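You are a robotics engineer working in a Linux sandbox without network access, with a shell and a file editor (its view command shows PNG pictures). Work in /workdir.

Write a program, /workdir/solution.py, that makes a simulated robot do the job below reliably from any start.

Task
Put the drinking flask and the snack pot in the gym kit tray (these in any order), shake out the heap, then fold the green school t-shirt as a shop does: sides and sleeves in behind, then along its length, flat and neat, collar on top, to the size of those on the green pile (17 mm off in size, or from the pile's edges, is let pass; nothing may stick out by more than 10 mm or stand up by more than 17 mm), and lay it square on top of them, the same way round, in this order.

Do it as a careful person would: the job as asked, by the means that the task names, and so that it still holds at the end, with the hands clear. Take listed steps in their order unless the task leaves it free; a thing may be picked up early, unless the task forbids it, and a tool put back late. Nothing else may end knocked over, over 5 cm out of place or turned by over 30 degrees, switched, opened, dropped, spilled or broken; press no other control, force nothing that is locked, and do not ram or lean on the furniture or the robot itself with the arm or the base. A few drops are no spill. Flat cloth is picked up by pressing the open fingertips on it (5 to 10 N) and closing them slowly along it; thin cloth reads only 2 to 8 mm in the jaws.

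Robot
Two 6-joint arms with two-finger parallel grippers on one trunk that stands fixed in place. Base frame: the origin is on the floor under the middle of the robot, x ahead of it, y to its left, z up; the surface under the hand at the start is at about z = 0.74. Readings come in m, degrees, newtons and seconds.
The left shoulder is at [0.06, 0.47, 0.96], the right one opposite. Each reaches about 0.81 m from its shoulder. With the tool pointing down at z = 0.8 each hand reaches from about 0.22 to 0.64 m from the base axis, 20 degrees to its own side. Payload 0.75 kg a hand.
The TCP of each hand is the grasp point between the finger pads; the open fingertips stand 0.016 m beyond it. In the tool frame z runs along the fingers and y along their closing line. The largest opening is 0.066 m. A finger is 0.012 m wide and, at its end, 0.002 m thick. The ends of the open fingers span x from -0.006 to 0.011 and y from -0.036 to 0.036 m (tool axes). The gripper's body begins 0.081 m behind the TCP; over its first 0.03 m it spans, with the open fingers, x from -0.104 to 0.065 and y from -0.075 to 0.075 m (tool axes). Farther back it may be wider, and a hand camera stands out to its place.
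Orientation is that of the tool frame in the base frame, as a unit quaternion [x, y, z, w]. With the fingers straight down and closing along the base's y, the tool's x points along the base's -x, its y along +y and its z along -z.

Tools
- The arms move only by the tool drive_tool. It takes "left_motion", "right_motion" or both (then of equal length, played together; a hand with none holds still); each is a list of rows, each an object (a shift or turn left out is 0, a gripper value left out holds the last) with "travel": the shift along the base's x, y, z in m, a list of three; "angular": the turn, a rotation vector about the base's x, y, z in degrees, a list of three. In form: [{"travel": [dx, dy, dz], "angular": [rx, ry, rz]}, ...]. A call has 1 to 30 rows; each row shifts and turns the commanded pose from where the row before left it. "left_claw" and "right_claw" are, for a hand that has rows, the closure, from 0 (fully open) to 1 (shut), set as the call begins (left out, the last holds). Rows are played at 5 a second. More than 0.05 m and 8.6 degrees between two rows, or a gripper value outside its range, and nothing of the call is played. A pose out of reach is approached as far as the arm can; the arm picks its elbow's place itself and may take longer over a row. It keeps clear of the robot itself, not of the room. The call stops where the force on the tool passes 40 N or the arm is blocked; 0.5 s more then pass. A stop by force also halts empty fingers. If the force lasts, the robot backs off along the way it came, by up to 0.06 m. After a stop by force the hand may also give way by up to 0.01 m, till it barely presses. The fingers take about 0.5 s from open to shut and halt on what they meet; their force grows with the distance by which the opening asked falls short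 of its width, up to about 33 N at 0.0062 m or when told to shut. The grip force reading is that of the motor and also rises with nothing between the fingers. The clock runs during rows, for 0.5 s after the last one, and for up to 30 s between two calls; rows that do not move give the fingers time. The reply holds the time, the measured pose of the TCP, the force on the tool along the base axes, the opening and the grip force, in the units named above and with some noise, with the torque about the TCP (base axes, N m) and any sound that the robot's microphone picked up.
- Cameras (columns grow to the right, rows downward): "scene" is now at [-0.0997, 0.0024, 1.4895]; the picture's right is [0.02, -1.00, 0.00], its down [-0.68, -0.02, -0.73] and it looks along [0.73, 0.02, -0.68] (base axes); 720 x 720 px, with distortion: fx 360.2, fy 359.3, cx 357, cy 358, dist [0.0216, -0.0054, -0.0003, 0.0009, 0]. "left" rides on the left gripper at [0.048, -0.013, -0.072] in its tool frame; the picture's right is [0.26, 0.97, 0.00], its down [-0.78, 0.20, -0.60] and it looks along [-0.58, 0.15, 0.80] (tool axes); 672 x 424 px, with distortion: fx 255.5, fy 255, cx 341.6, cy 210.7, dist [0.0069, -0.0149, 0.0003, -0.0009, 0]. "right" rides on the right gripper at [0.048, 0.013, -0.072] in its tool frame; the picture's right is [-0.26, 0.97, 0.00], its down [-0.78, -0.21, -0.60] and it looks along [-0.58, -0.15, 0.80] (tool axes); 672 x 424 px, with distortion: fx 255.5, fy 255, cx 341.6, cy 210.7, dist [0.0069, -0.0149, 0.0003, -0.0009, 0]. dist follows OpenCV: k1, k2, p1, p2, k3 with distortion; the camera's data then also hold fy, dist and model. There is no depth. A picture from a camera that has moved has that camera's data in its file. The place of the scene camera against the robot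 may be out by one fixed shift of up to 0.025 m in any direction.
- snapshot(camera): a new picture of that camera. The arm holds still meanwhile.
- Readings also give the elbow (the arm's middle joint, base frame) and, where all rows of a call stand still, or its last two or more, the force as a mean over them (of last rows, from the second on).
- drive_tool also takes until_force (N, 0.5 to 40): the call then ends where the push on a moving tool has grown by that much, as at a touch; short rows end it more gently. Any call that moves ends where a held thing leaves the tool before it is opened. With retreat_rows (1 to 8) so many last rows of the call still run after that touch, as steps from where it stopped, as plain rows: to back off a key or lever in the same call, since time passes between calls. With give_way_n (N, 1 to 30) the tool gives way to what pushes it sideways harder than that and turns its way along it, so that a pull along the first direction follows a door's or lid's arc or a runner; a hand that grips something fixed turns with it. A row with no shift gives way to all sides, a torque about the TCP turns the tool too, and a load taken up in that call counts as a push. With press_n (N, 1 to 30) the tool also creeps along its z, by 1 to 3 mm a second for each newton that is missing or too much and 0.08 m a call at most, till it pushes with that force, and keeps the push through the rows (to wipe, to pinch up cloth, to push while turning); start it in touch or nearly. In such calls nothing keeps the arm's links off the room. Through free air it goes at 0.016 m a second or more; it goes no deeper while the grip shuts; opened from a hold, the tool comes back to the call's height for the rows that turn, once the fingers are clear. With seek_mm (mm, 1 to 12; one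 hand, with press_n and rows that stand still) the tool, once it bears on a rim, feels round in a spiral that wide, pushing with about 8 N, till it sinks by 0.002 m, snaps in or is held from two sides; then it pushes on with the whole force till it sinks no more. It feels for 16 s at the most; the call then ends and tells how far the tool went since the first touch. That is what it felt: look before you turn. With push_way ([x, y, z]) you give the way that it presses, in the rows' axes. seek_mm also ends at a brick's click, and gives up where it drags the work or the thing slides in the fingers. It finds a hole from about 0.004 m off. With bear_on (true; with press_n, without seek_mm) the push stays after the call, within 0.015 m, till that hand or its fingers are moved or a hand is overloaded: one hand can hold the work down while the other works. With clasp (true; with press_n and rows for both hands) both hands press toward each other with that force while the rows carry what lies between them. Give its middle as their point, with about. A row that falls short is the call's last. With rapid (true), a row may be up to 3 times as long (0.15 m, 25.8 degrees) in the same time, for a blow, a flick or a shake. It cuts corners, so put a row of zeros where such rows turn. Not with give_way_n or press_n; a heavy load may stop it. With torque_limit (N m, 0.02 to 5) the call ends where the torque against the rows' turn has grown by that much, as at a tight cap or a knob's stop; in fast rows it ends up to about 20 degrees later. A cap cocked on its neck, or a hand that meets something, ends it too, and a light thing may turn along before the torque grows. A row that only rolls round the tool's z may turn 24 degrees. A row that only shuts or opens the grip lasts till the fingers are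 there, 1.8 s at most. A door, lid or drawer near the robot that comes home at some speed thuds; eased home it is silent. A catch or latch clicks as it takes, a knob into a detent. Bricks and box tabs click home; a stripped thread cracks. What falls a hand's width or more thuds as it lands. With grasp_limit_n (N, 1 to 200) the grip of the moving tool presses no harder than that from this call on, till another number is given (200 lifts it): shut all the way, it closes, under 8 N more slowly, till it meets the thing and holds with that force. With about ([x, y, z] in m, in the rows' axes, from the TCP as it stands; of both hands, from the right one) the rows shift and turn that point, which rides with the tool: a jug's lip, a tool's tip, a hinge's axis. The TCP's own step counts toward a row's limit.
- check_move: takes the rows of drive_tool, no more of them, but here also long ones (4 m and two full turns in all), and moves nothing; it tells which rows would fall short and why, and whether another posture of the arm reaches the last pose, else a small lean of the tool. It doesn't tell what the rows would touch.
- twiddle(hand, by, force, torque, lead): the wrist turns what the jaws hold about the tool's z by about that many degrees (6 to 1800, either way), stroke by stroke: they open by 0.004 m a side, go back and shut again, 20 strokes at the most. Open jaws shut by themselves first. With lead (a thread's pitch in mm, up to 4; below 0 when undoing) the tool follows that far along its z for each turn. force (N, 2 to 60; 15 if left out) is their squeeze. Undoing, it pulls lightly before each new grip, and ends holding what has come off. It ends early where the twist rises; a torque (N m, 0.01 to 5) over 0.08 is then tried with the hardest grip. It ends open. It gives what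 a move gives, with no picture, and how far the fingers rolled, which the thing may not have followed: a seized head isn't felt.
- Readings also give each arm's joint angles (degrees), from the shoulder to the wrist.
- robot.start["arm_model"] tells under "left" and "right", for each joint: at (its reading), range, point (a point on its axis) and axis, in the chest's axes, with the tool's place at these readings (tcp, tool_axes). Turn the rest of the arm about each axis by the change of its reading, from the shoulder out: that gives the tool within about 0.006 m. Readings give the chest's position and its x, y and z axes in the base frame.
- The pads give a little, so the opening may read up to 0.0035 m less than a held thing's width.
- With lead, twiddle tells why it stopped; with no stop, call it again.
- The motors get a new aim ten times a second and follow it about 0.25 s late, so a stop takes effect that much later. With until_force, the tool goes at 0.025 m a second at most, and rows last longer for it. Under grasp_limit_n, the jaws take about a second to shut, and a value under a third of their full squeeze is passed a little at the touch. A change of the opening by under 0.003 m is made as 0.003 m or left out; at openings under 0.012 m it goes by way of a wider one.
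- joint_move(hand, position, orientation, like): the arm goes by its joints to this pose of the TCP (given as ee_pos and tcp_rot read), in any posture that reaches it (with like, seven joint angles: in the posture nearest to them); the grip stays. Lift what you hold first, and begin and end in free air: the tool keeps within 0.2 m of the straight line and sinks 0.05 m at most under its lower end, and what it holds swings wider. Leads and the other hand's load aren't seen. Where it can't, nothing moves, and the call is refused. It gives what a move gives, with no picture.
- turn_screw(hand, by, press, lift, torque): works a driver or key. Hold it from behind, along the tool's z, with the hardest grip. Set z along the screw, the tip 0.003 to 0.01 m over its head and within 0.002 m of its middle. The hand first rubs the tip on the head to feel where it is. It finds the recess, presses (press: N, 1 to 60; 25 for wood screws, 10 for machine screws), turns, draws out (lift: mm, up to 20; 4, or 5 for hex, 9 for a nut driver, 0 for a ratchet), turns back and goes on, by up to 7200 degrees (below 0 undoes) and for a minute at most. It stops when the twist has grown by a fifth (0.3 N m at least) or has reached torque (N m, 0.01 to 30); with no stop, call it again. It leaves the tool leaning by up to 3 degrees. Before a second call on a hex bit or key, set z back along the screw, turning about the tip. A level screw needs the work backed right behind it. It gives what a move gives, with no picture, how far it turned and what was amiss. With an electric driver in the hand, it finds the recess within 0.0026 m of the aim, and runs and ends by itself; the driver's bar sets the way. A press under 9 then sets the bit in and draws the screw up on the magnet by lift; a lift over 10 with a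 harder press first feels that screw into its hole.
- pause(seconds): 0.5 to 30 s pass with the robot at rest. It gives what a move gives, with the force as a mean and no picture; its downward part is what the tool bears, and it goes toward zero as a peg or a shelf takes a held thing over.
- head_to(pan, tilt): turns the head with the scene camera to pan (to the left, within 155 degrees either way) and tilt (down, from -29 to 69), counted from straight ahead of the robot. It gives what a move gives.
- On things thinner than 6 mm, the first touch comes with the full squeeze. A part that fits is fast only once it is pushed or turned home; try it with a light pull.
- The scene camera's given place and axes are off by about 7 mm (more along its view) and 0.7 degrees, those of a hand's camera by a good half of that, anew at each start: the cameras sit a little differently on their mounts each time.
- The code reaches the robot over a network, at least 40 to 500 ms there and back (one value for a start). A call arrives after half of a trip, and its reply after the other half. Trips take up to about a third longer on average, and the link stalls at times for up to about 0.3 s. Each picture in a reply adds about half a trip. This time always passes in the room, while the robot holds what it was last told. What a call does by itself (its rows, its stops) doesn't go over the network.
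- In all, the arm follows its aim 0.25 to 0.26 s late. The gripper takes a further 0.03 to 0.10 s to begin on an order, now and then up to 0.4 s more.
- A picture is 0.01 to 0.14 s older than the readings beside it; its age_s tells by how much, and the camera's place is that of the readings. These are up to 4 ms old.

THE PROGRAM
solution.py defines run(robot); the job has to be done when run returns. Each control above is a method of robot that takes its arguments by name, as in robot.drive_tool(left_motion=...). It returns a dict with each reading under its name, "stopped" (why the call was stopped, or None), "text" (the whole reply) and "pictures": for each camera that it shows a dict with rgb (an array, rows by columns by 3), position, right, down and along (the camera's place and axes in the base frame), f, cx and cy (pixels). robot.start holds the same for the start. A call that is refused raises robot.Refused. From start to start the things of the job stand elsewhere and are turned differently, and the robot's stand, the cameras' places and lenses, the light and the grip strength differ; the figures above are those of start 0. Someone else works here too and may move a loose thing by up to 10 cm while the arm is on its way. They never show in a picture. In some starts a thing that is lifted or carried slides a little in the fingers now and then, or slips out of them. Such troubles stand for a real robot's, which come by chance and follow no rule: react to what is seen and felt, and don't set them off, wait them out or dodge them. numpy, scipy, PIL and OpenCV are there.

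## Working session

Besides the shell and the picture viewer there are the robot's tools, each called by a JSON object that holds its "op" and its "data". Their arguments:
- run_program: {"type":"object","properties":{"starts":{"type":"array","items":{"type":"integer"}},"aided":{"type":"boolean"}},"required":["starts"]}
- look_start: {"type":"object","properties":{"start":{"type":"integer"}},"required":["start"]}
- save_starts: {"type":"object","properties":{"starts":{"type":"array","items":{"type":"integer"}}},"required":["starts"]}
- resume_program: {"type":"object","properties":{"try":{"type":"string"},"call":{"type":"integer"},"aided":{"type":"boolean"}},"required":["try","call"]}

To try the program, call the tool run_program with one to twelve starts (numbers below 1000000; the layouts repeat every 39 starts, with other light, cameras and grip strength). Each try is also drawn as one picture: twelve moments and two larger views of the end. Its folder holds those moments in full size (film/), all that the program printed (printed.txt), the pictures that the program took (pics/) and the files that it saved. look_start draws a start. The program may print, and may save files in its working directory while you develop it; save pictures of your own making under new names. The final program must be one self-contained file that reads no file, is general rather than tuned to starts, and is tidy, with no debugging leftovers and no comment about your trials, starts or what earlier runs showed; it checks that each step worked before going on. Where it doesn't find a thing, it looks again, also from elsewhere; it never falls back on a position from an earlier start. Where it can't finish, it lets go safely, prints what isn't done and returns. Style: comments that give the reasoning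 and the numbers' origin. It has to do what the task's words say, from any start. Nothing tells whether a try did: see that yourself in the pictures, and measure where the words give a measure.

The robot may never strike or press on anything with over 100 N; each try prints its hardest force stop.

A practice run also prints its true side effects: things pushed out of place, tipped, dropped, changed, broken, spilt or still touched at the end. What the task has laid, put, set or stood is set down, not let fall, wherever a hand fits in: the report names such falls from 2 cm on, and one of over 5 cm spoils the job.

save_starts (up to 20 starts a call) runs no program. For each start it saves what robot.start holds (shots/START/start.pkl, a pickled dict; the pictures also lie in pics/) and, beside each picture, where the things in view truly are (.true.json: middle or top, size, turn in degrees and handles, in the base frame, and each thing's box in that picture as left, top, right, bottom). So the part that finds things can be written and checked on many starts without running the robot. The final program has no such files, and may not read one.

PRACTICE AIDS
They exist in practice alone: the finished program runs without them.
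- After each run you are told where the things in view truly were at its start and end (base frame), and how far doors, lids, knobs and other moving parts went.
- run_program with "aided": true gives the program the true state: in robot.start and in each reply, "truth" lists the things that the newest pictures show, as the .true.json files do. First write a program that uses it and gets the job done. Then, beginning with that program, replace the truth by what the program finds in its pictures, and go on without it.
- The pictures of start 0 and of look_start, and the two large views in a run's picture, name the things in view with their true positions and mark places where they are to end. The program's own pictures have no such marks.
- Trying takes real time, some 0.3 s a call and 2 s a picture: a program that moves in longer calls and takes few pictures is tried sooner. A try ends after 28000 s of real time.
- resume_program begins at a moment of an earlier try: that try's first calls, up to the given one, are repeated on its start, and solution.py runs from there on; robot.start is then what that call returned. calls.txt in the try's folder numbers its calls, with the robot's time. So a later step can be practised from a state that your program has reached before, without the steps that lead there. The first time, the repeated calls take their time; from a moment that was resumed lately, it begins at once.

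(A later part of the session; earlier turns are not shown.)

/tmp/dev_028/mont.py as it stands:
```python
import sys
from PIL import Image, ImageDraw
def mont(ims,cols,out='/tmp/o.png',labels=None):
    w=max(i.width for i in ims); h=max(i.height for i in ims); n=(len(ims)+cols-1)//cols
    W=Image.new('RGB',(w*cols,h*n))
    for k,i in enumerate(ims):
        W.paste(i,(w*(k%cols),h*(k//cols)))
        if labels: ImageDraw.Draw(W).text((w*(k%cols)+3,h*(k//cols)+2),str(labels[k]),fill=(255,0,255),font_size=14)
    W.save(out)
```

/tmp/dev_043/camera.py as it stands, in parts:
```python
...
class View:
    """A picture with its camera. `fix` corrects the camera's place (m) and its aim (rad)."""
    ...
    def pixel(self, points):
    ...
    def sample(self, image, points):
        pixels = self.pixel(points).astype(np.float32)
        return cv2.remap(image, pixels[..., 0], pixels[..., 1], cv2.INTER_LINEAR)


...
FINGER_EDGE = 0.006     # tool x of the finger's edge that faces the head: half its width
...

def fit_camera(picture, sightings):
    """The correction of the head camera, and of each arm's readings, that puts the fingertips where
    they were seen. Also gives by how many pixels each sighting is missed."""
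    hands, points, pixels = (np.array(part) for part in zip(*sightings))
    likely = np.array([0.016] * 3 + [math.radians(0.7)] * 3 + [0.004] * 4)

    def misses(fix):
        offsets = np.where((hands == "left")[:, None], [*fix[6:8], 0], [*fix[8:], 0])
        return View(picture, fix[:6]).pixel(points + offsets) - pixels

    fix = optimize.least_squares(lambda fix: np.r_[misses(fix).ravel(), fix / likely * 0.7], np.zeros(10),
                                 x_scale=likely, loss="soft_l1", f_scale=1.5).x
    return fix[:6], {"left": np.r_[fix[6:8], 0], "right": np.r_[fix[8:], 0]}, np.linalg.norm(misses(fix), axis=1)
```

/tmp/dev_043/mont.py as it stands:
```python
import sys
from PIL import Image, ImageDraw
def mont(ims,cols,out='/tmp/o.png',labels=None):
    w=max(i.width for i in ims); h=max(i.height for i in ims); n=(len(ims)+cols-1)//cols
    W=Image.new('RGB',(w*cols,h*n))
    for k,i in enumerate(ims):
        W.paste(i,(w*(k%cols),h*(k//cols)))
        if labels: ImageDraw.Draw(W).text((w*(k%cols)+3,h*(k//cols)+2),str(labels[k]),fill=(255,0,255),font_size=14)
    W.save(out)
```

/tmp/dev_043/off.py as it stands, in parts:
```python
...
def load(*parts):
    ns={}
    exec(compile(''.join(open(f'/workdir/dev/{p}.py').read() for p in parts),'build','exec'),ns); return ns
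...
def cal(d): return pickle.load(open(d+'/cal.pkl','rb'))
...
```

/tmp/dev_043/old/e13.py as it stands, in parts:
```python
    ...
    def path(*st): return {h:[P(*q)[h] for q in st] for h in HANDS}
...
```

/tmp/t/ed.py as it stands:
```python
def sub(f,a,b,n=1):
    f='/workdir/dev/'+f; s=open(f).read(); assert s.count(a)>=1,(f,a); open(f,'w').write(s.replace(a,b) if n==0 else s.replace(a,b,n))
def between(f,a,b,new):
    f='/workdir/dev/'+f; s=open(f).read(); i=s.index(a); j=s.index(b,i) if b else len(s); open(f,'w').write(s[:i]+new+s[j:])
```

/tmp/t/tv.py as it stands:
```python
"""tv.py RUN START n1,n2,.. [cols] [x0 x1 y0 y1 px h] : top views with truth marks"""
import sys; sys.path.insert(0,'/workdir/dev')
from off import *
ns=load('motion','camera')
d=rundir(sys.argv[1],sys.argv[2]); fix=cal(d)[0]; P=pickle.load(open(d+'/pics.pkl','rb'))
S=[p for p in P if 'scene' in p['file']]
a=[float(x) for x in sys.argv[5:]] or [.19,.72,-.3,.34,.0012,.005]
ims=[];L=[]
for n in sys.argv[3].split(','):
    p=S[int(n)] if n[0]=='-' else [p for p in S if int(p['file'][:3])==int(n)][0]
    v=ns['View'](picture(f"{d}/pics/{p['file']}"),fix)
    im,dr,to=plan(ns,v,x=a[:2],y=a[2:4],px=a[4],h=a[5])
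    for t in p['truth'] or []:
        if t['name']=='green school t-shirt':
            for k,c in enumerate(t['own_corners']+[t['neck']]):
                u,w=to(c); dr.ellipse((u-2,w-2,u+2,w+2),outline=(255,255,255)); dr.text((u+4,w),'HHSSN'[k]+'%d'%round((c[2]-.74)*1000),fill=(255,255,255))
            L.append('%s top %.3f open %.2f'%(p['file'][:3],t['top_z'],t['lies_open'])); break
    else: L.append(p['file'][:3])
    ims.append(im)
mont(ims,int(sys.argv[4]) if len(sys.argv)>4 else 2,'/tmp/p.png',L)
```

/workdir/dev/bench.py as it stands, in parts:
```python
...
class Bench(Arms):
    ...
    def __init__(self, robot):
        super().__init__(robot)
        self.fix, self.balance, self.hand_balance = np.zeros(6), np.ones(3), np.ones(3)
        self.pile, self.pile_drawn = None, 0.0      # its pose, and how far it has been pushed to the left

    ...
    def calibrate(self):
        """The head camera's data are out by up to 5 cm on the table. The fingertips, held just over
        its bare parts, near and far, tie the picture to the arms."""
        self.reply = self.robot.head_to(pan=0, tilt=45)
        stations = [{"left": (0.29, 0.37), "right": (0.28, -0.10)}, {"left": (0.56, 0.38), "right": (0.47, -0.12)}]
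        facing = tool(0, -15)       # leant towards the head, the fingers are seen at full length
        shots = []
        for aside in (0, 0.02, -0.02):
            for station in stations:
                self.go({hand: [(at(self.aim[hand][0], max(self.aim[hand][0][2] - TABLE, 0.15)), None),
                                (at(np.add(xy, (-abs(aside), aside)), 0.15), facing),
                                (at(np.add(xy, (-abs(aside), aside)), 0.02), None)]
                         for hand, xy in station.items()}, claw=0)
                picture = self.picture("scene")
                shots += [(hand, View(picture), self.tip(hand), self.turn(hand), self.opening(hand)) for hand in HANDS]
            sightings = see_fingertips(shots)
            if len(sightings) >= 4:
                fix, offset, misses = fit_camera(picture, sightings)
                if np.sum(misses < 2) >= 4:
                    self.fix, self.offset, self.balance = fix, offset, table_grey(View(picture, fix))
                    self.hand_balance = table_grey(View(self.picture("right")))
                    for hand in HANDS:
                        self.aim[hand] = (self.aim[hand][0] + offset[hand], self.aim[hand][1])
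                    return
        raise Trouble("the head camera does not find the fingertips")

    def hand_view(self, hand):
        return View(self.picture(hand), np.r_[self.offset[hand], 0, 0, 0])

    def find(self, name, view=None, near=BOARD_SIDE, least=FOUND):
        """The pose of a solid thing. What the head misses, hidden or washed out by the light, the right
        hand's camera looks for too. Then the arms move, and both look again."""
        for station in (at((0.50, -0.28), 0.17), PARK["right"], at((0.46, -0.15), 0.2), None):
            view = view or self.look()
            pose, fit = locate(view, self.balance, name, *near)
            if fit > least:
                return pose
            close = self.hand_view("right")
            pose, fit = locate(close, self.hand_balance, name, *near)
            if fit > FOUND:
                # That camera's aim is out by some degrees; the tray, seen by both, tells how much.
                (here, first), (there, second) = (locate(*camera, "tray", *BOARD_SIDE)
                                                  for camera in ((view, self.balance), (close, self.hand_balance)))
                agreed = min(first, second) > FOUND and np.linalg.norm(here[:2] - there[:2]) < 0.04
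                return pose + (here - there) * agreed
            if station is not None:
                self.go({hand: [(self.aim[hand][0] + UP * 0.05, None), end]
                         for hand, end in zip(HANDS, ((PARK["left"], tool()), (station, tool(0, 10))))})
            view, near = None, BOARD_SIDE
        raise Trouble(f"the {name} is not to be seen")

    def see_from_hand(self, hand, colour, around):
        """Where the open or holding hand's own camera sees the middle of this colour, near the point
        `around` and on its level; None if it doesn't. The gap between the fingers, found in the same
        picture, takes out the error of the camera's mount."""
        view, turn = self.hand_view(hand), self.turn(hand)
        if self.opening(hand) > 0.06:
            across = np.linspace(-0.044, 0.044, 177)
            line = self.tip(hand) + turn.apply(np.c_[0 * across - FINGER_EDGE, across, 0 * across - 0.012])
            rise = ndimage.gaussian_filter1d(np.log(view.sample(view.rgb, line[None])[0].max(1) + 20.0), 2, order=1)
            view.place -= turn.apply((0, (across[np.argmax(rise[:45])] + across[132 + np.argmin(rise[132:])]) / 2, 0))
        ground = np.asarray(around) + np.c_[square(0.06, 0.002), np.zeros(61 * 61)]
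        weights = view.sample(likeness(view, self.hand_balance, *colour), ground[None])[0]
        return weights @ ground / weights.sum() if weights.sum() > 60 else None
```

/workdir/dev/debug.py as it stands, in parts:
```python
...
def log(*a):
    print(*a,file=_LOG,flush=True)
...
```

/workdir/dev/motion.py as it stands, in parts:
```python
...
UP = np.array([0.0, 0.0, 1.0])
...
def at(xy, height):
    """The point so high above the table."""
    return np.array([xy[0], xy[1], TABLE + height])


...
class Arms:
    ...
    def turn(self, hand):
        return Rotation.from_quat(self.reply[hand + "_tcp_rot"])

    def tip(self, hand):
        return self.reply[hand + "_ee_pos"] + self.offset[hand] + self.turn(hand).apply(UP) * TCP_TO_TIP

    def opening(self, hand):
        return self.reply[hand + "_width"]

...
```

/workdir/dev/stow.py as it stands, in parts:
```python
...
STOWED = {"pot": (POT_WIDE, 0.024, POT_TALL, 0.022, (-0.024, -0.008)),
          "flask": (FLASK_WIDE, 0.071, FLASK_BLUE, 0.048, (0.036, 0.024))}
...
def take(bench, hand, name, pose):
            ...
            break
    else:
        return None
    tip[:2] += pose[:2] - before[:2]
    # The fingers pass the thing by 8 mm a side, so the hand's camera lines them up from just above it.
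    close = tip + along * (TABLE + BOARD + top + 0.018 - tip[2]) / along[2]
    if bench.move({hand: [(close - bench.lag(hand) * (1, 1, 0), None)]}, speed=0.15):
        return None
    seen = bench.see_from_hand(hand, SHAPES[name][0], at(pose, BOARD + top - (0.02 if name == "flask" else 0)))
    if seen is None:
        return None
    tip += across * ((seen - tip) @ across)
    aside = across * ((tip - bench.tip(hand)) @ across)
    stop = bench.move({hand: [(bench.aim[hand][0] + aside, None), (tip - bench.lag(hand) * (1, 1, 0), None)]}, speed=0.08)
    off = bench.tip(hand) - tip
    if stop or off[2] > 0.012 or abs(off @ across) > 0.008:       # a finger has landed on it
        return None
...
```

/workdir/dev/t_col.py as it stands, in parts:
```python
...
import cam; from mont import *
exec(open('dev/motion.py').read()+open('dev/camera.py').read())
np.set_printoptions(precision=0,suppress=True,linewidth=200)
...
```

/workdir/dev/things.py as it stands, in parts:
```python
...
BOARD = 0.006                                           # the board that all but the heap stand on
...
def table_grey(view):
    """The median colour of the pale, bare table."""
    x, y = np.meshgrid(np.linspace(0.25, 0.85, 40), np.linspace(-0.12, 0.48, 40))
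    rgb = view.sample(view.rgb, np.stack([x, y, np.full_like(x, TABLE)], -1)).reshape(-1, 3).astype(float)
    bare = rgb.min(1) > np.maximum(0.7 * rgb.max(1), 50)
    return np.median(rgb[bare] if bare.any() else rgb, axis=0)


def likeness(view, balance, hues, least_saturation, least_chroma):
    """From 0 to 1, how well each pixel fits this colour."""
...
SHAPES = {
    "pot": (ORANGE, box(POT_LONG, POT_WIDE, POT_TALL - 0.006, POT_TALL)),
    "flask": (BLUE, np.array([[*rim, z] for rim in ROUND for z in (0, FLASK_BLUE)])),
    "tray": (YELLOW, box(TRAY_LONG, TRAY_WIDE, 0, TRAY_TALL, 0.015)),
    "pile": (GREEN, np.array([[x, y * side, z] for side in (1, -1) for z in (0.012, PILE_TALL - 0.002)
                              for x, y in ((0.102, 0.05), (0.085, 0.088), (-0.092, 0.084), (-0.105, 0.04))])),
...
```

View /tmp/o.png

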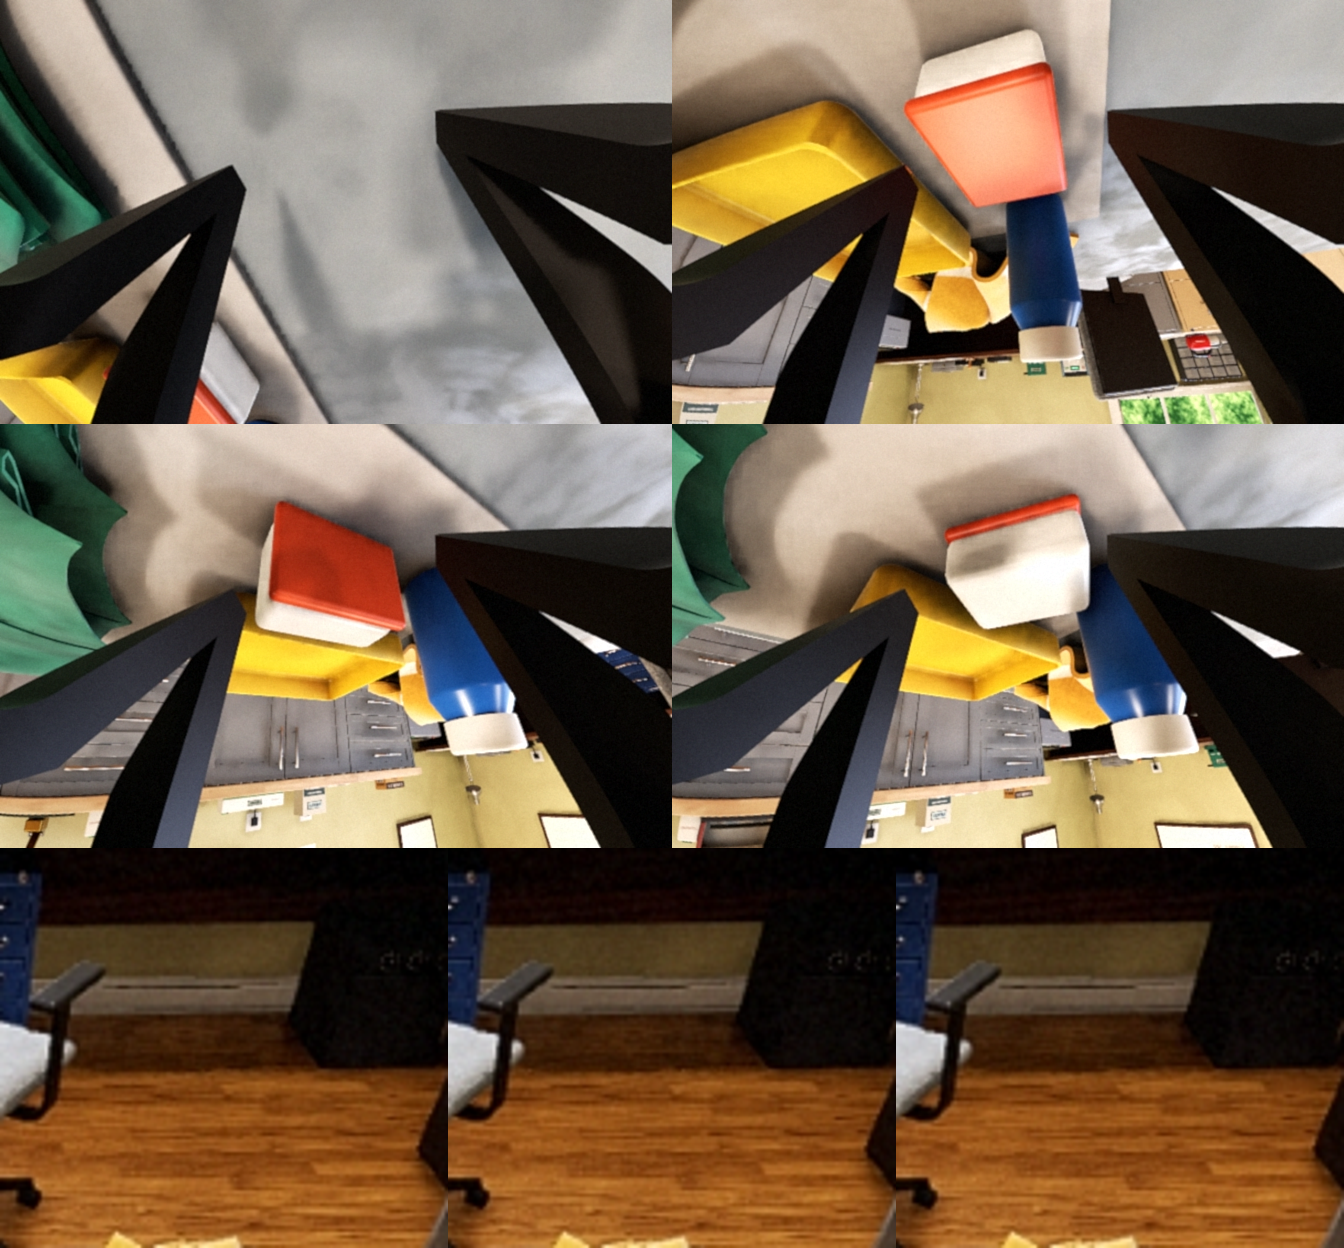

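```bash
cd /workdir; cat > /tmp/t/hv.py <<'E'
import sys,re; sys.path.insert(0,'/workdir/dev')
from off import *
ns=load('motion','camera','things','bench','stow'); globals().update({k:v for k,v in ns.items() if k not in('plan',)})
ims=[]
def cases():
    for d in sorted(glob.glob('/workdir/runs/*_start*')):
        try: C=cal(d); P=pickle.load(open(d+'/pics.pkl','rb')); assert len(C)>=4
        except Exception: 
            try: 
                P=pickle.load(open(d+'/pics.pkl','rb')); assert 0
            except Exception: continue
        for p in P:
            if 'right' not in p['file'] or not p['truth']: continue
            class B(Bench):
                def __init__(s,p): s.reply=p['reply']; s.fix,s.offset,s.balance,s.hand_balance=C[:4]; s.p=p; s.d=d
                def picture(s,c): return picture(s.d+'/pics/'+s.p['file'])
            b=B(p)
            for name,N in (('pot','snack pot'),('flask','drinking flask')):
                t=[x for x in p['truth'] if x['name']==N]
                if t and np.linalg.norm(b.tip('right')[:2]-t[0]['centre'][:2])<0.04 and b.opening('right')>0.06: yield b,name,t[0]
if __name__=='__main__':
  for b,name,t in cases():
    top=STOWED[name][2]; around=at(t['centre'],BOARD+top-(0.02 if name=='flask' else 0))
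    seen=b.see_from_hand('right',SHAPES[name][0],around); across=b.turn('right').apply((0,1,0))
    e=None if seen is None else round((seen-around)@across*1000,1)
    print(b.d[-11:],b.p['file'],name,e,'tip',round((b.tip('right')-around)@across*1000,1))
    v=b.hand_view('right'); X,Y=np.meshgrid(np.arange(0.06,-0.06,-0.001),np.arange(0.06,-0.06,-0.001),indexing='ij')
    g=around+np.stack([X,Y,0*X],-1); im=v.sample(v.rgb,g); w=v.sample(likeness(v,b.hand_balance,*SHAPES[name][0]),g)
    im=Image.fromarray(np.vstack([im,np.dstack([w*255]*3).astype(np.uint8)])); ImageDraw.Draw(im).text((2,122),b.d[-11:]+' '+str(e),fill=(255,0,0)); ims.append(im)
  W=Image.new('RGB',(120*10,240*((len(ims)+9)//10)))
  for i,im in enumerate(ims): W.paste(im,(120*(i%10),240*(i//10)))
  W.save('/tmp/o.png')
E
python3 /tmp/t/hv.py
```

```text
012_start39 012_right.png pot 0.2 tip 1.7
012_start39 027_right.png flask 2.1 tip 0.4
012_start40 013_right.png pot 1.6 tip 3.9
012_start40 028_right.png flask 2.0 tip 0.8
012_start42 012_right.png pot 5.5 tip 2.7
012_start42 027_right.png flask 4.1 tip 0.1
012_start43 012_right.png pot 0.9 tip 3.9
012_start43 029_right.png flask 3.5 tip 0.7
012_start58 012_right.png pot 5.3 tip -0.3
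012_start58 027_right.png flask 6.6 tip 0.4
012_start74 012_right.png pot -4.5 tip 3.5
012_start74 027_right.png flask -1.3 tip 0.2
012_start74 045_right.png flask 4.3 tip -15.3
015_start40 013_right.png pot 1.8 tip 3.7
015_start40 030_right.png flask 1.9 tip 4.0
015_start43 012_right.png pot 0.2 tip 3.2
015_start43 027_right.png flask 2.9 tip 1.4
024_start46 012_right.png pot 1.3 tip 6.0
024_start46 028_right.png flask -0.2 tip 3.1
027_start44 020_right.png pot 2.4 tip 5.2
027_start44 036_right.png flask 0.3 tip 0.7
027_start46 012_right.png pot 1.2 tip 4.6
027_start46 028_right.png flask -0.5 tip 4.7
028_start43 012_right.png pot 0.1 tip 2.9
028_start43 030_right.png flask 2.4 tip -0.5
028_start46 012_right.png pot 1.9 tip 7.3
028_start46 028_right.png flask -0.4 tip 5.8
044_start17 012_right.png pot -8.7 tip 5.3
044_start17 022_right.png pot 18.5 tip 7.8
044_start17 031_right.png pot 12.9 tip -1.8
044_start17 045_right.png pot 11.9 tip -5.4
044_start43 012_right.png pot 0.1 tip 3.2
044_start43 028_right.png flask 2.6 tip 0.6
```

View /tmp/o.png

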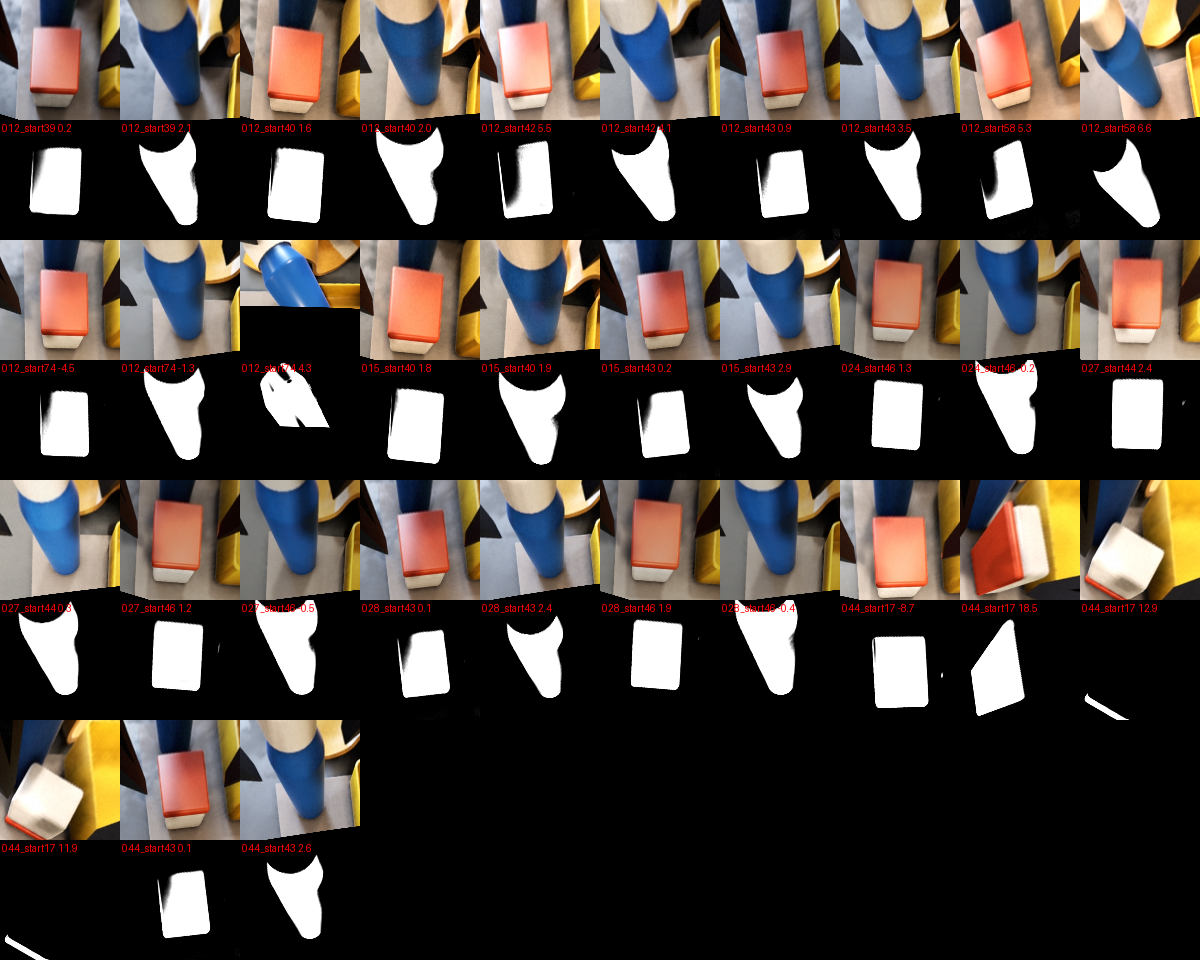

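```bash
cd /workdir; cat > /tmp/t/hv2.py <<'E'
exec(open('/tmp/t/hv.py').read().split("if __name__")[0])
for b,name,t in cases():
    view, turn = b.hand_view('right'), b.turn('right')
    across = np.linspace(-0.044, 0.044, 177)
    line = b.tip('right') + turn.apply(np.c_[0 * across - FINGER_EDGE, across, 0 * across - 0.012])
    rise = ndimage.gaussian_filter1d(np.log(view.sample(view.rgb, line[None])[0].max(1) + 20.0), 2, order=1)
    a,c=across[np.argmax(rise[:45])],across[132 + np.argmin(rise[132:])]
    print(b.d[-11:],name,np.round(np.array([a,c,(a+c)/2,c-a])*1000,1),np.round(b.offset['right']*1000,1),np.round(b.tip('right'),3))
    if name=='pot' and b.p['file'].startswith('012') and b.d[-2:] in('17','74','43','58') and b.d[-11:-8]!='015' and b.d[-11:-8]!='028':
        im=Image.fromarray(view.rgb); d=ImageDraw.Draw(im); d.line([tuple(p) for p in view.pixel(line)],fill=(0,255,0))
        for y in (a,c,(a+c)/2): u,v=view.pixel(b.tip('right')+turn.apply((-FINGER_EDGE,y,-0.012))); d.ellipse((u-3,v-3,u+3,v+3),fill=(255,0,255))
        for y in (-0.033,0.033):
            for x in (-0.006,0.006):
                d.line([tuple(view.pixel(b.tip('right')+turn.apply((x,y,z)))) for z in (0,0.04)],fill=(0,255,255))
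        d.text((5,5),b.d[-11:],fill=(255,0,0)); ims.append(im)
W=Image.new('RGB',(1344,424*((len(ims)+1)//2)))
for i,im in enumerate(ims): W.paste(im,(672*(i%2),424*(i//2)))
W.save('/tmp/o.png')
E
python3 /tmp/t/hv2.py
```

```text
012_start39 pot [-30.5  36.    2.8  66.5] [-0.7 -0.3  0. ] [ 0.563 -0.24   0.795]
012_start39 flask [-31.5  36.    2.3  67.5] [-0.7 -0.3  0. ] [ 0.655 -0.251  0.826]
012_start40 pot [-35.5  40.    2.3  75.5] [ 0.6 -0.8  0. ] [ 0.566 -0.227  0.795]
012_start40 flask [-35.5  38.5   1.5  74. ] [ 0.6 -0.8  0. ] [ 0.657 -0.237  0.827]
012_start42 pot [-31.   38.5   3.8  69.5] [1.7 0.2 0. ] [ 0.539 -0.24   0.793]
012_start42 flask [-30.5  38.    3.8  68.5] [1.7 0.2 0. ] [ 0.635 -0.245  0.827]
012_start43 pot [-38.   29.   -4.5  67. ] [0.3 2.4 0. ] [ 0.54  -0.215  0.797]
012_start43 flask [-38.   29.   -4.5  67. ] [0.3 2.4 0. ] [ 0.633 -0.216  0.83 ]
012_start58 pot [-27.5  38.5   5.5  66. ] [3.  2.5 0. ] [ 0.542 -0.218  0.797]
012_start58 flask [-28.  38.   5.  66.] [3.  2.5 0. ] [ 0.631 -0.218  0.829]
012_start74 pot [-34.   33.   -0.5  67. ] [0.6 0.1 0. ] [ 0.543 -0.215  0.797]
012_start74 flask [-34.5  32.5  -1.   67. ] [0.6 0.1 0. ] [ 0.638 -0.215  0.829]
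012_start74 flask [-34.5  33.   -0.7  67.5] [0.6 0.1 0. ] [ 0.703 -0.299  0.828]
015_start40 pot [-36.  40.   2.  76.] [-0.1 -0.8  0. ] [ 0.565 -0.226  0.794]
015_start40 flask [-35.5  39.    1.8  74.5] [-0.1 -0.8  0. ] [ 0.663 -0.232  0.826]
015_start43 pot [-38.   29.   -4.5  67. ] [0.2 1.7 0. ] [ 0.54  -0.216  0.797]
015_start43 flask [-38.   29.   -4.5  67. ] [0.2 1.7 0. ] [ 0.641 -0.211  0.829]
024_start46 pot [-28.5  33.    2.3  61.5] [ 0.9 -0.8  0. ] [ 0.56  -0.214  0.795]
024_start46 flask [-29.   32.    1.5  61. ] [ 0.9 -0.8  0. ] [ 0.652 -0.222  0.826]
027_start44 pot [-32.   33.    0.5  65. ] [ 2.4 -0.4  0. ] [ 0.544 -0.221  0.795]
027_start44 flask [-32.5  32.   -0.3  64.5] [ 2.4 -0.4  0. ] [ 0.643 -0.227  0.828]
027_start46 pot [-28.5  32.5   2.   61. ] [ 0.6 -0.6  0. ] [ 0.559 -0.215  0.794]
027_start46 flask [-28.   31.    1.5  59. ] [ 0.6 -0.6  0. ] [ 0.65  -0.221  0.826]
028_start43 pot [-38.   29.   -4.5  67. ] [0.4 1.6 0. ] [ 0.541 -0.216  0.797]
028_start43 flask [-38.   29.5  -4.2  67.5] [0.4 1.6 0. ] [ 0.643 -0.212  0.827]
028_start46 pot [-28.5  33.    2.3  61.5] [ 1.  -0.2  0. ] [ 0.559 -0.212  0.795]
028_start46 flask [-29.   32.5   1.8  61.5] [ 1.  -0.2  0. ] [ 0.651 -0.22   0.826]
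044_start17 pot [-22.   40.5   9.3  62.5] [ 0.5 -1.3  0. ] [ 0.556 -0.237  0.795]
044_start17 pot [-43.   24.   -9.5  67. ] [ 0.5 -1.3  0. ] [ 0.558 -0.222  0.795]
044_start17 pot [-43.   22.5 -10.2  65.5] [ 0.5 -1.3  0. ] [ 0.564 -0.238  0.796]
044_start17 pot [-43.   23.5  -9.7  66.5] [ 0.5 -1.3  0. ] [ 0.573 -0.239  0.796]
044_start43 pot [-38.   29.   -4.5  67. ] [-0.1  1.3  0. ] [ 0.541 -0.216  0.797]
044_start43 flask [-38.   29.   -4.5  67. ] [-0.1  1.3  0. ] [ 0.641 -0.212  0.826]
```

View /tmp/o.png

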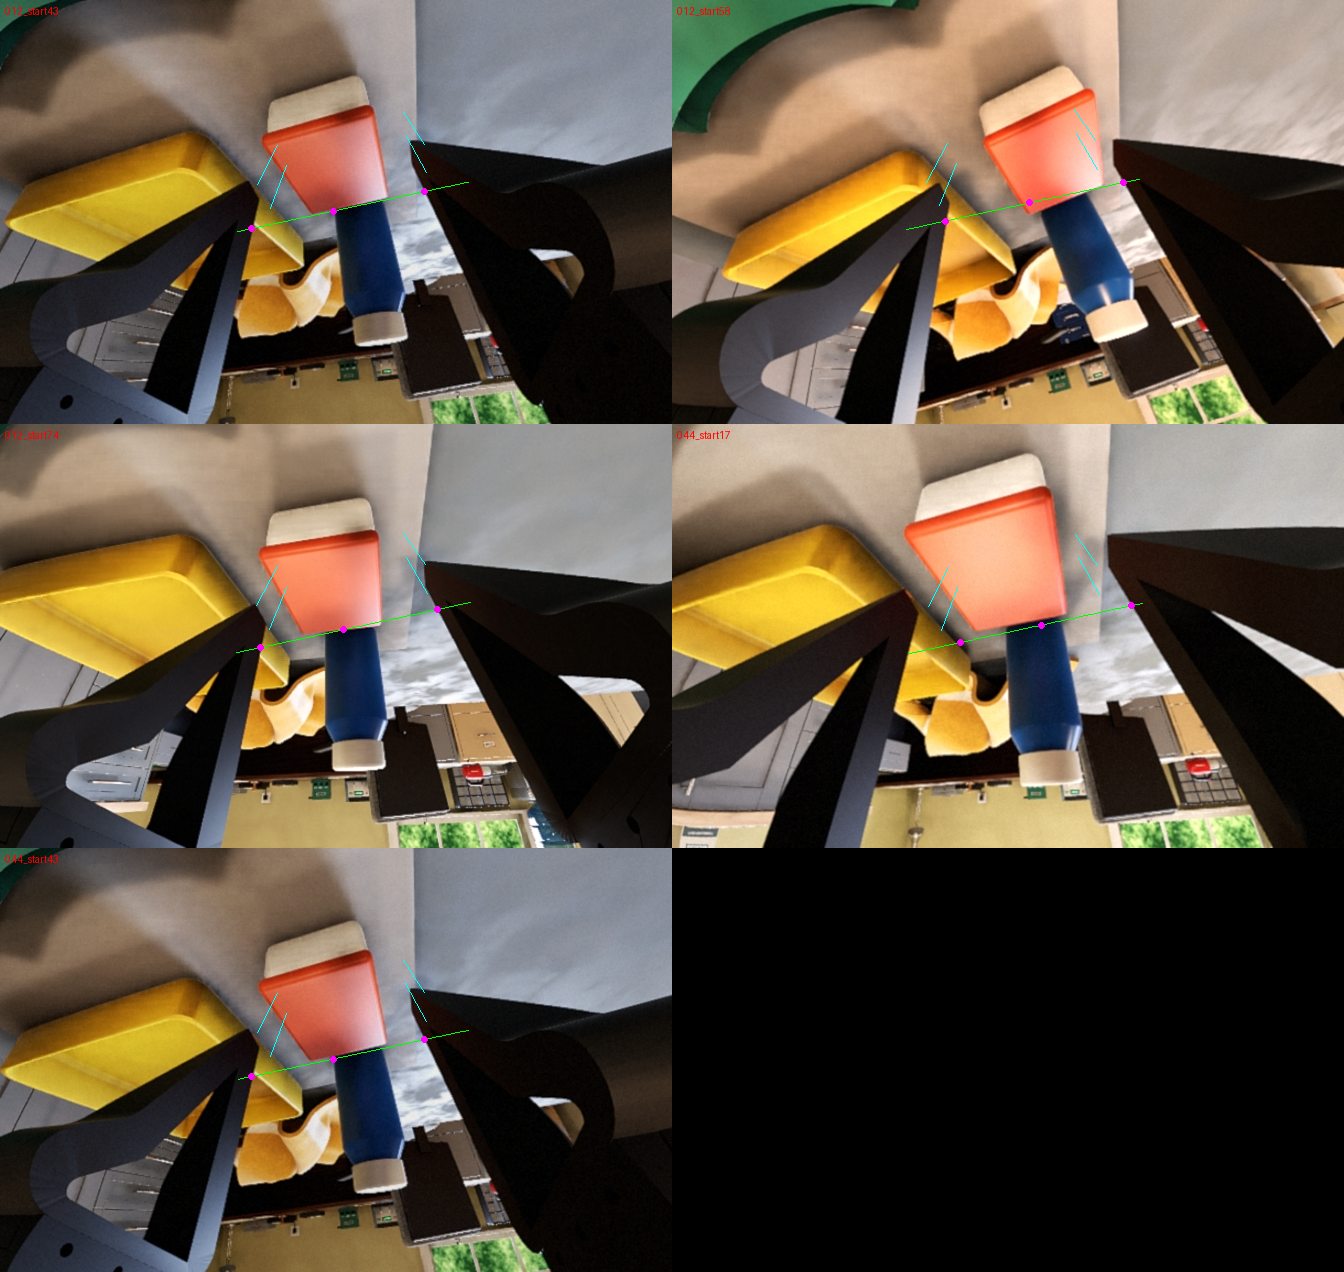

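```bash
cd /workdir/dev; cat > /tmp/t/e.py <<'E'
exec(open('/tmp/t/ed.py').read())
sub('camera.py','''def fit_camera(''','''def finger_gap_offset(view, tip, turn):
    """How far to one side a hand's camera sees the gap between its open fingers, black against the table."""
    across, edges = np.arange(0, 0.065, 0.0005), []
    for side in (1, -1):
        line = tip + turn.apply(np.c_[0 * across - FINGER_EDGE, across * side, 0 * across - 0.016])
        bright = ndimage.grey_closing(view.sample(view.rgb, line[None])[0].max(1), 11)     # without thin shadows
        edges.append(across[np.argmax(bright < 0.4 * np.median(bright[:40]))])
    return (edges[0] - edges[1]) / 2


def fit_camera(''')
between('bench.py','''    def hand_view(self, hand):''','''    def find(''','''    def hand_view(self):
        """From the right hand. Its camera sits up to a centimetre off its given place."""
        return View(self.picture("right"), np.r_[self.offset["right"] - self.turn("right").apply((0, self.mount, 0)), 0, 0, 0])

''')
sub('bench.py','self.hand_view("right")','self.hand_view()')
sub('bench.py','''                    self.hand_balance = table_grey(View(self.picture("right")))
''','''                    close = self.hand_view()
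                    self.hand_balance = table_grey(close)
                    self.mount = finger_gap_offset(close, self.tip("right"), self.turn("right"))
''')
sub('bench.py','''        self.fix, self.balance, self.hand_balance = np.zeros(6), np.ones(3), np.ones(3)
''','''        self.fix, self.balance = np.zeros(6), np.ones(3)       # the head camera's error and colour cast
        self.mount, self.hand_balance = 0.0, np.ones(3)         # the same for the right hand's camera
''')
between('bench.py','''    def see_from_hand(''','''        ground = np.asarray(around)''','''    def see_from_hand(self, colour, around):
        """Where the right hand's camera sees the middle of this colour, near the point `around` and on
        its level; None if it doesn't."""
        view = self.hand_view()
''')
sub('stow.py','bench.see_from_hand(hand, ','bench.see_from_hand(')
E
python3 /tmp/t/e.py; cat > /tmp/t/hv3.py <<'E'
import sys,re; sys.path.insert(0,'/workdir/dev')
from off import *
ns=load('motion','camera','things','bench','stow'); globals().update({k:v for k,v in ns.items() if k not in('plan',)})
for d in sorted(glob.glob('/workdir/runs/*_start*')):
    try: P=pickle.load(open(d+'/pics.pkl','rb'))
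    except Exception: continue
    p=[p for p in P if 'right' in p['file']][:1]
    if not p or int(p[0]['file'][:3])>16: continue
    p=p[0]; r=p['reply']; turn=Rotation.from_quat(r['right_tcp_rot']); tip=r['right_ee_pos']+turn.apply(UP)*0.016
    print(d[-11:],p['file'],np.round(tip,2),round(finger_gap_offset(View(picture(d+'/pics/'+p['file'])),tip,turn)*1000,1))
out=[]
for s in range(78):
    r=pickle.load(open(f'/workdir/shots/{s}/start.pkl','rb')); turn=Rotation.from_quat(r['right_tcp_rot']); tip=r['right_ee_pos']+turn.apply(UP)*0.016
    out.append(round(finger_gap_offset(View(r['pictures']['right']),tip,turn)*1000,1))
print(out)
E
python3 /tmp/t/hv3.py
```

```text
012_start39 006_right.png [ 0.47 -0.12  0.76] 2.7
012_start40 007_right.png [ 0.47 -0.12  0.76] 1.7
012_start42 006_right.png [ 0.47 -0.12  0.76] 4.0
012_start43 006_right.png [ 0.47 -0.12  0.76] -4.2
012_start58 006_right.png [ 0.47 -0.12  0.77] 5.2
012_start74 006_right.png [ 0.47 -0.12  0.77] -0.5
015_start40 007_right.png [ 0.47 -0.12  0.76] 1.7
015_start43 006_right.png [ 0.47 -0.12  0.76] -4.2
024_start44 006_right.png [ 0.47 -0.12  0.76] -1.5
024_start46 006_right.png [ 0.47 -0.12  0.76] 1.0
027_start44 006_right.png [ 0.47 -0.12  0.75] -1.7
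027_start46 006_right.png [ 0.47 -0.12  0.76] 1.0
028_start43 006_right.png [ 0.47 -0.12  0.76] -4.5
028_start46 006_right.png [ 0.47 -0.12  0.76] 1.0
044_start17 006_right.png [ 0.47 -0.12  0.76] -2.0
044_start43 006_right.png [ 0.47 -0.12  0.76] -4.2
[np.float64(-3.5), np.float64(0.3), np.float64(-1.3), np.float64(-1.0), np.float64(3.8), np.float64(3.8), np.float64(0.0), np.float64(3.0), np.float64(-0.3), np.float64(9.0), np.float64(-1.8), np.float64(-2.8), np.float64(0.7), np.float64(1.5), np.float64(8.0), np.float64(7.3), np.float64(0.5), np.float64(-2.0), np.float64(-1.8), np.float64(-0.8), np.float64(4.0), np.float64(2.8), np.float64(0.8), np.float64(0.8), np.float64(3.0), np.float64(1.0), np.float64(-1.3), np.float64(2.3), np.float64(-3.8), np.float64(-3.0), np.float64(0.5), np.float64(0.0), np.float64(4.2), np.float64(2.2), np.float64(-2.0), np.float64(-1.0), np.float64(7.0), np.float64(0.0), np.float64(-5.5), np.float64(2.7), np.float64(1.5), np.float64(-5.5), np.float64(3.8), np.float64(-4.0), np.float64(0.3), np.float64(0.3), np.float64(2.5), np.float64(2.0), np.float64(-1.8), np.float64(0.5), np.float64(2.0), np.float64(-2.3), np.float64(-3.0), np.float64(4.2), np.float64(1.0), np.float64(1.0), np.float64(-16.2), np.float64(3.0), np.float64(5.5), np.float64(4.5), np.float64(0.8), np.float64(2.0), np.float64(1.3), np.float64(-2.2), np.float64(3.0), np.float64(2.3), np.float64(-2.3), np.float64(4.5), np.float64(-0.8), np.float64(2.5), np.float64(1.3), np.float64(2.7), np.float64(-2.2), np.float64(1.0), np.float64(-0.3), np.float64(0.3), np.float64(-2.0), np.float64(-2.7)]
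```

```bash
cd /workdir; grep -v '^\[' runs/044_start43/log.txt | sed -n '/^ONE/,$p' | cut -c1-220; tail -1 runs/044_start43/log.txt | cut -c1-20; grep '^\[' runs/044_start43/log.txt | tail -1 | cut -c1-30
```

```text
ONE [0.384 0.25 ]
  pic 056_scene.png [[0.477, 0.257, 0.741], [0.433, 0.016, 0.744], [0.412, 0.084, 0.741], [0.624, 0.411, 0.755]] [0.566, 0.254, 0.742] open 0.38 top 0.786
strip [[0.429, 0.021], [0.671, 0.443]] [0.461 0.03 ]
  pic 066_scene.png [[0.4, 0.042, 0.754], [0.592, -0.146, 0.752], [0.288, -0.048, 0.745], [0.576, 0.268, 0.748]] [0.37, 0.196, 0.743] open 0.63 top 0.781
found 0.0028 [ 6.9200e-01 -4.8000e-02  1.4327e+02] [[0.275, -0.21], [0.018, 0.13]]
clear 13
NEXT left shoulder [0.305 0.072]
  pic 076_scene.png [[0.469, -0.096, 0.914], [0.412, -0.095, 1.197], [0.399, 0.224, 1.107], [0.428, 0.183, 0.86]] [0.454, 0.276, 1.081] open 0.17 top 1.209
print cells 0
  pic 081_scene.png [[0.58, -0.106, 0.75], [0.276, -0.113, 0.754], [0.354, 0.221, 0.741], [0.636, 0.201, 0.751]] [0.406, 0.3, 0.743] open 0.87 top 0.762
FLAT False -1 [0.427, -0.114, 93.5] astray 0.07 crease [0.153 0.147 0.143 0.139 0.133 0.137 0.14 ] print 0
  pic 093_scene.png [[0.314, -0.113, 0.755], [0.514, -0.106, 0.747], [0.588, 0.238, 0.747], [0.4, 0.213, 0.757]] [0.338, 0.311, 0.742] open 0.74 top 0.769
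FLAT False -1 [0.359, -0.099, 92.687] astray 0.11 crease [0.096 0.09  0.08  0.079 0.08  0.085 0.085] print 179
  pic 105_scene.png [[0.511, -0.097, 0.742], [0.318, -0.104, 0.752], [0.412, 0.237, 0.749], [0.593, 0.236, 0.75]] [0.35, 0.323, 0.742] open 0.76 top 0.76
FLAT True -1 [0.362, -0.093, 92.16] astray 0.08 crease [0.098 0.092 0.09  0.088 0.088 0.086 0.086] print 0
SIDE2 [-0.005 -0.147]
SIDE2 [ 0.311 -0.247]
  pic 112_scene.png [[0.416, -0.096, 0.747], [0.338, -0.104, 0.752], [0.42, 0.225, 0.759], [0.357, 0.226, 0.754]] [0.373, 0.32, 0.742] open 0.5 top 0.776
  pic 115_scene.png [[0.386, -0.097, 0.767], [0.335, -0.102, 0.752], [0.422, 0.224, 0.756], [0.351, 0.227, 0.764]] [0.374, 0.319, 0.742] open 0.51 top 0.775
STRIP [ 0.358 -0.103 87.475] 0.426 [0.164 0.17  0.178 0.183 0.184 0.183 0.182]
  pic 122_scene.png [[0.622, 0.041, 0.765], [0.619, -0.017, 0.752], [0.303, 0.062, 0.754], [0.303, -0.038, 0.76]] [0.208, 0.012, 0.742] open 0.49 top 0.772
STRIP [6.19e-01 1.10e-02 1.80e+02] 0.407 [0.17  0.174 0.18  0.182 0.182 0.18  0.18 ]
  pic 128_scene.png [[0.68, 0.046, 0.772], [0.665, -0.006, 0.762], [0.355, 0.07, 0.754], [0.353, -0.03, 0.76]] [0.258, 0.023, 0.742] open 0.51 top 0.785
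ASIDE 0.009 half 0.062
  pic 133_scene.png [[0.29, 0.082, 0.753], [0.29, -0.022, 0.749], [0.337, 0.068, 0.751], [0.328, -0.032, 0.757]] [0.242, 0.023, 0.742] open 0.29 top 0.793
  locate pile [ 0.368 -0.308  5.243] q=0.60 err [-5.  4.]
SHORT 0.03
  pic 139_scene.png [[0.29, 0.082, 0.753], [0.29, -0.022, 0.749], [0.337, 0.068, 0.751], [0.328, -0.032, 0.757]] [0.242, 0.023, 0.742] open 0.29 top 0.793
  locate pile [ 0.367 -0.27   6.587] q=0.59 err [-6.  2.]
SHORT 0.0
  pic 140_scene.png [[0.29, 0.082, 0.753], [0.29, -0.022, 0.749], [0.337, 0.068, 0.751], [0.328, -0.032, 0.757]] [0.242, 0.023, 0.742] open 0.29 top 0.793
PACKET [ 0.226  0.025 -3.908] 0.232 [0.199 0.198 0.197 0.195 0.193 0.183 0.179]
  pic 150_scene.png [[0.289, 0.077, 0.748], [0.29, -0.024, 0.745], [0.336, 0.059, 0.746], [0.328, -0.031, 0.747]] [0.241, 0.019, 0.742] open 0.26 top 0.786
  pic 152_scene.png [[0.372, 0.076, 0.993], [0.347, -0.032, 0.979], [0.355, 0.066, 0.945], [0.367, -0.026, 0.93]] [0.344, -0.001, 1.015] open 0.09 top 1.036
BELOW 0.261 0.0
  locate pile [ 0.367 -0.27   7.003] q=0.61 err [-6.  2.]
END pile [ 0.367 -0.27   6.587] half 0.058
  pic 155_scene.png [[0.425, -0.187, 0.808], [0.437, -0.328, 0.81], [0.39, -0.225, 0.816], [0.381, -0.307, 0.793]] [0.472, -0.261, 0.806] open 0.28 top 0.836
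  pic 159_left.png
  pic 161_scene.png [[0.426, -0.184, 0.792], [0.436, -0.299, 0.8], [0.388, -0.218, 0.808], [0.381, -0.301, 0.793]] [0.476, -0.245, 0.789] open 0.29 top 0.834
CHECK print 1380 [ 0.011 -0.004] beyond [-0.008  0.01  -0.016  0.001]
LAID shirt [0.361, -0.267, 0.803] [[0.27, -0.186, 0.814], [0.288, -0.379, 0.799], [0.484, -0.328, 0.797], [0.456, -0.164, 0.798]] 0.834
LAID pile [([0.373, -0.272, 0.777], -84.0), ([0.383, -0.267, 0.756], -85.0)]
  pic 162_scene.png [[0.426, -0.184, 0.792], [0.436, -0.299, 0.8], [0.388, -0.218, 0.808], [0.381, -0.301, 0.793]] [0.476, -0.245, 0.789] open 0.29 top 0.834
  pic 168_scene.png [[0.434, -0.231, 0.792], [0.438, -0.347, 0.8], [0.395, -0.263, 0.808], [0.383, -0.346, 0.793]] [0.481, -0.295, 0.789] open 0.28 top 0.834
BACK [ 0.003 -0.041] of 0.038
  pic 169_scene.png [[0.434, -0.231, 0.792], [0.438, -0.347, 0.8], [0.395, -0.263, 0.808], [0.383, -0.346, 0.793]] [0.481, -0.295, 0.789] open 0.28 top 0.834
END shirt [0.365, -0.309, 0.802] [[0.279, -0.223, 0.813], [0.285, -0.417, 0.798], [0.484, -0.379, 0.797], [0.465, -0.213, 0.798]] 0.834
END pile [([0.377, -0.315, 0.777], -88.0), ([0.387, -0.313, 0.756], -88.0)]
END pile [([0.377, -
[1373|264.2] push_pile    R [ 
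```

```bash
cd /workdir; python3 /tmp/t/tv.py 44 43 66,81,93,105,115,122,133,150 4 0.19 0.73 -0.2 0.4 0.0016 0.005; cp /tmp/p.png /tmp/p1.png;  python3 /tmp/t/tv.py 44 43 139,161,169 3 0.2 0.54 -0.45 -0.11 0.0007 0.066
```

```text
(no output)
```

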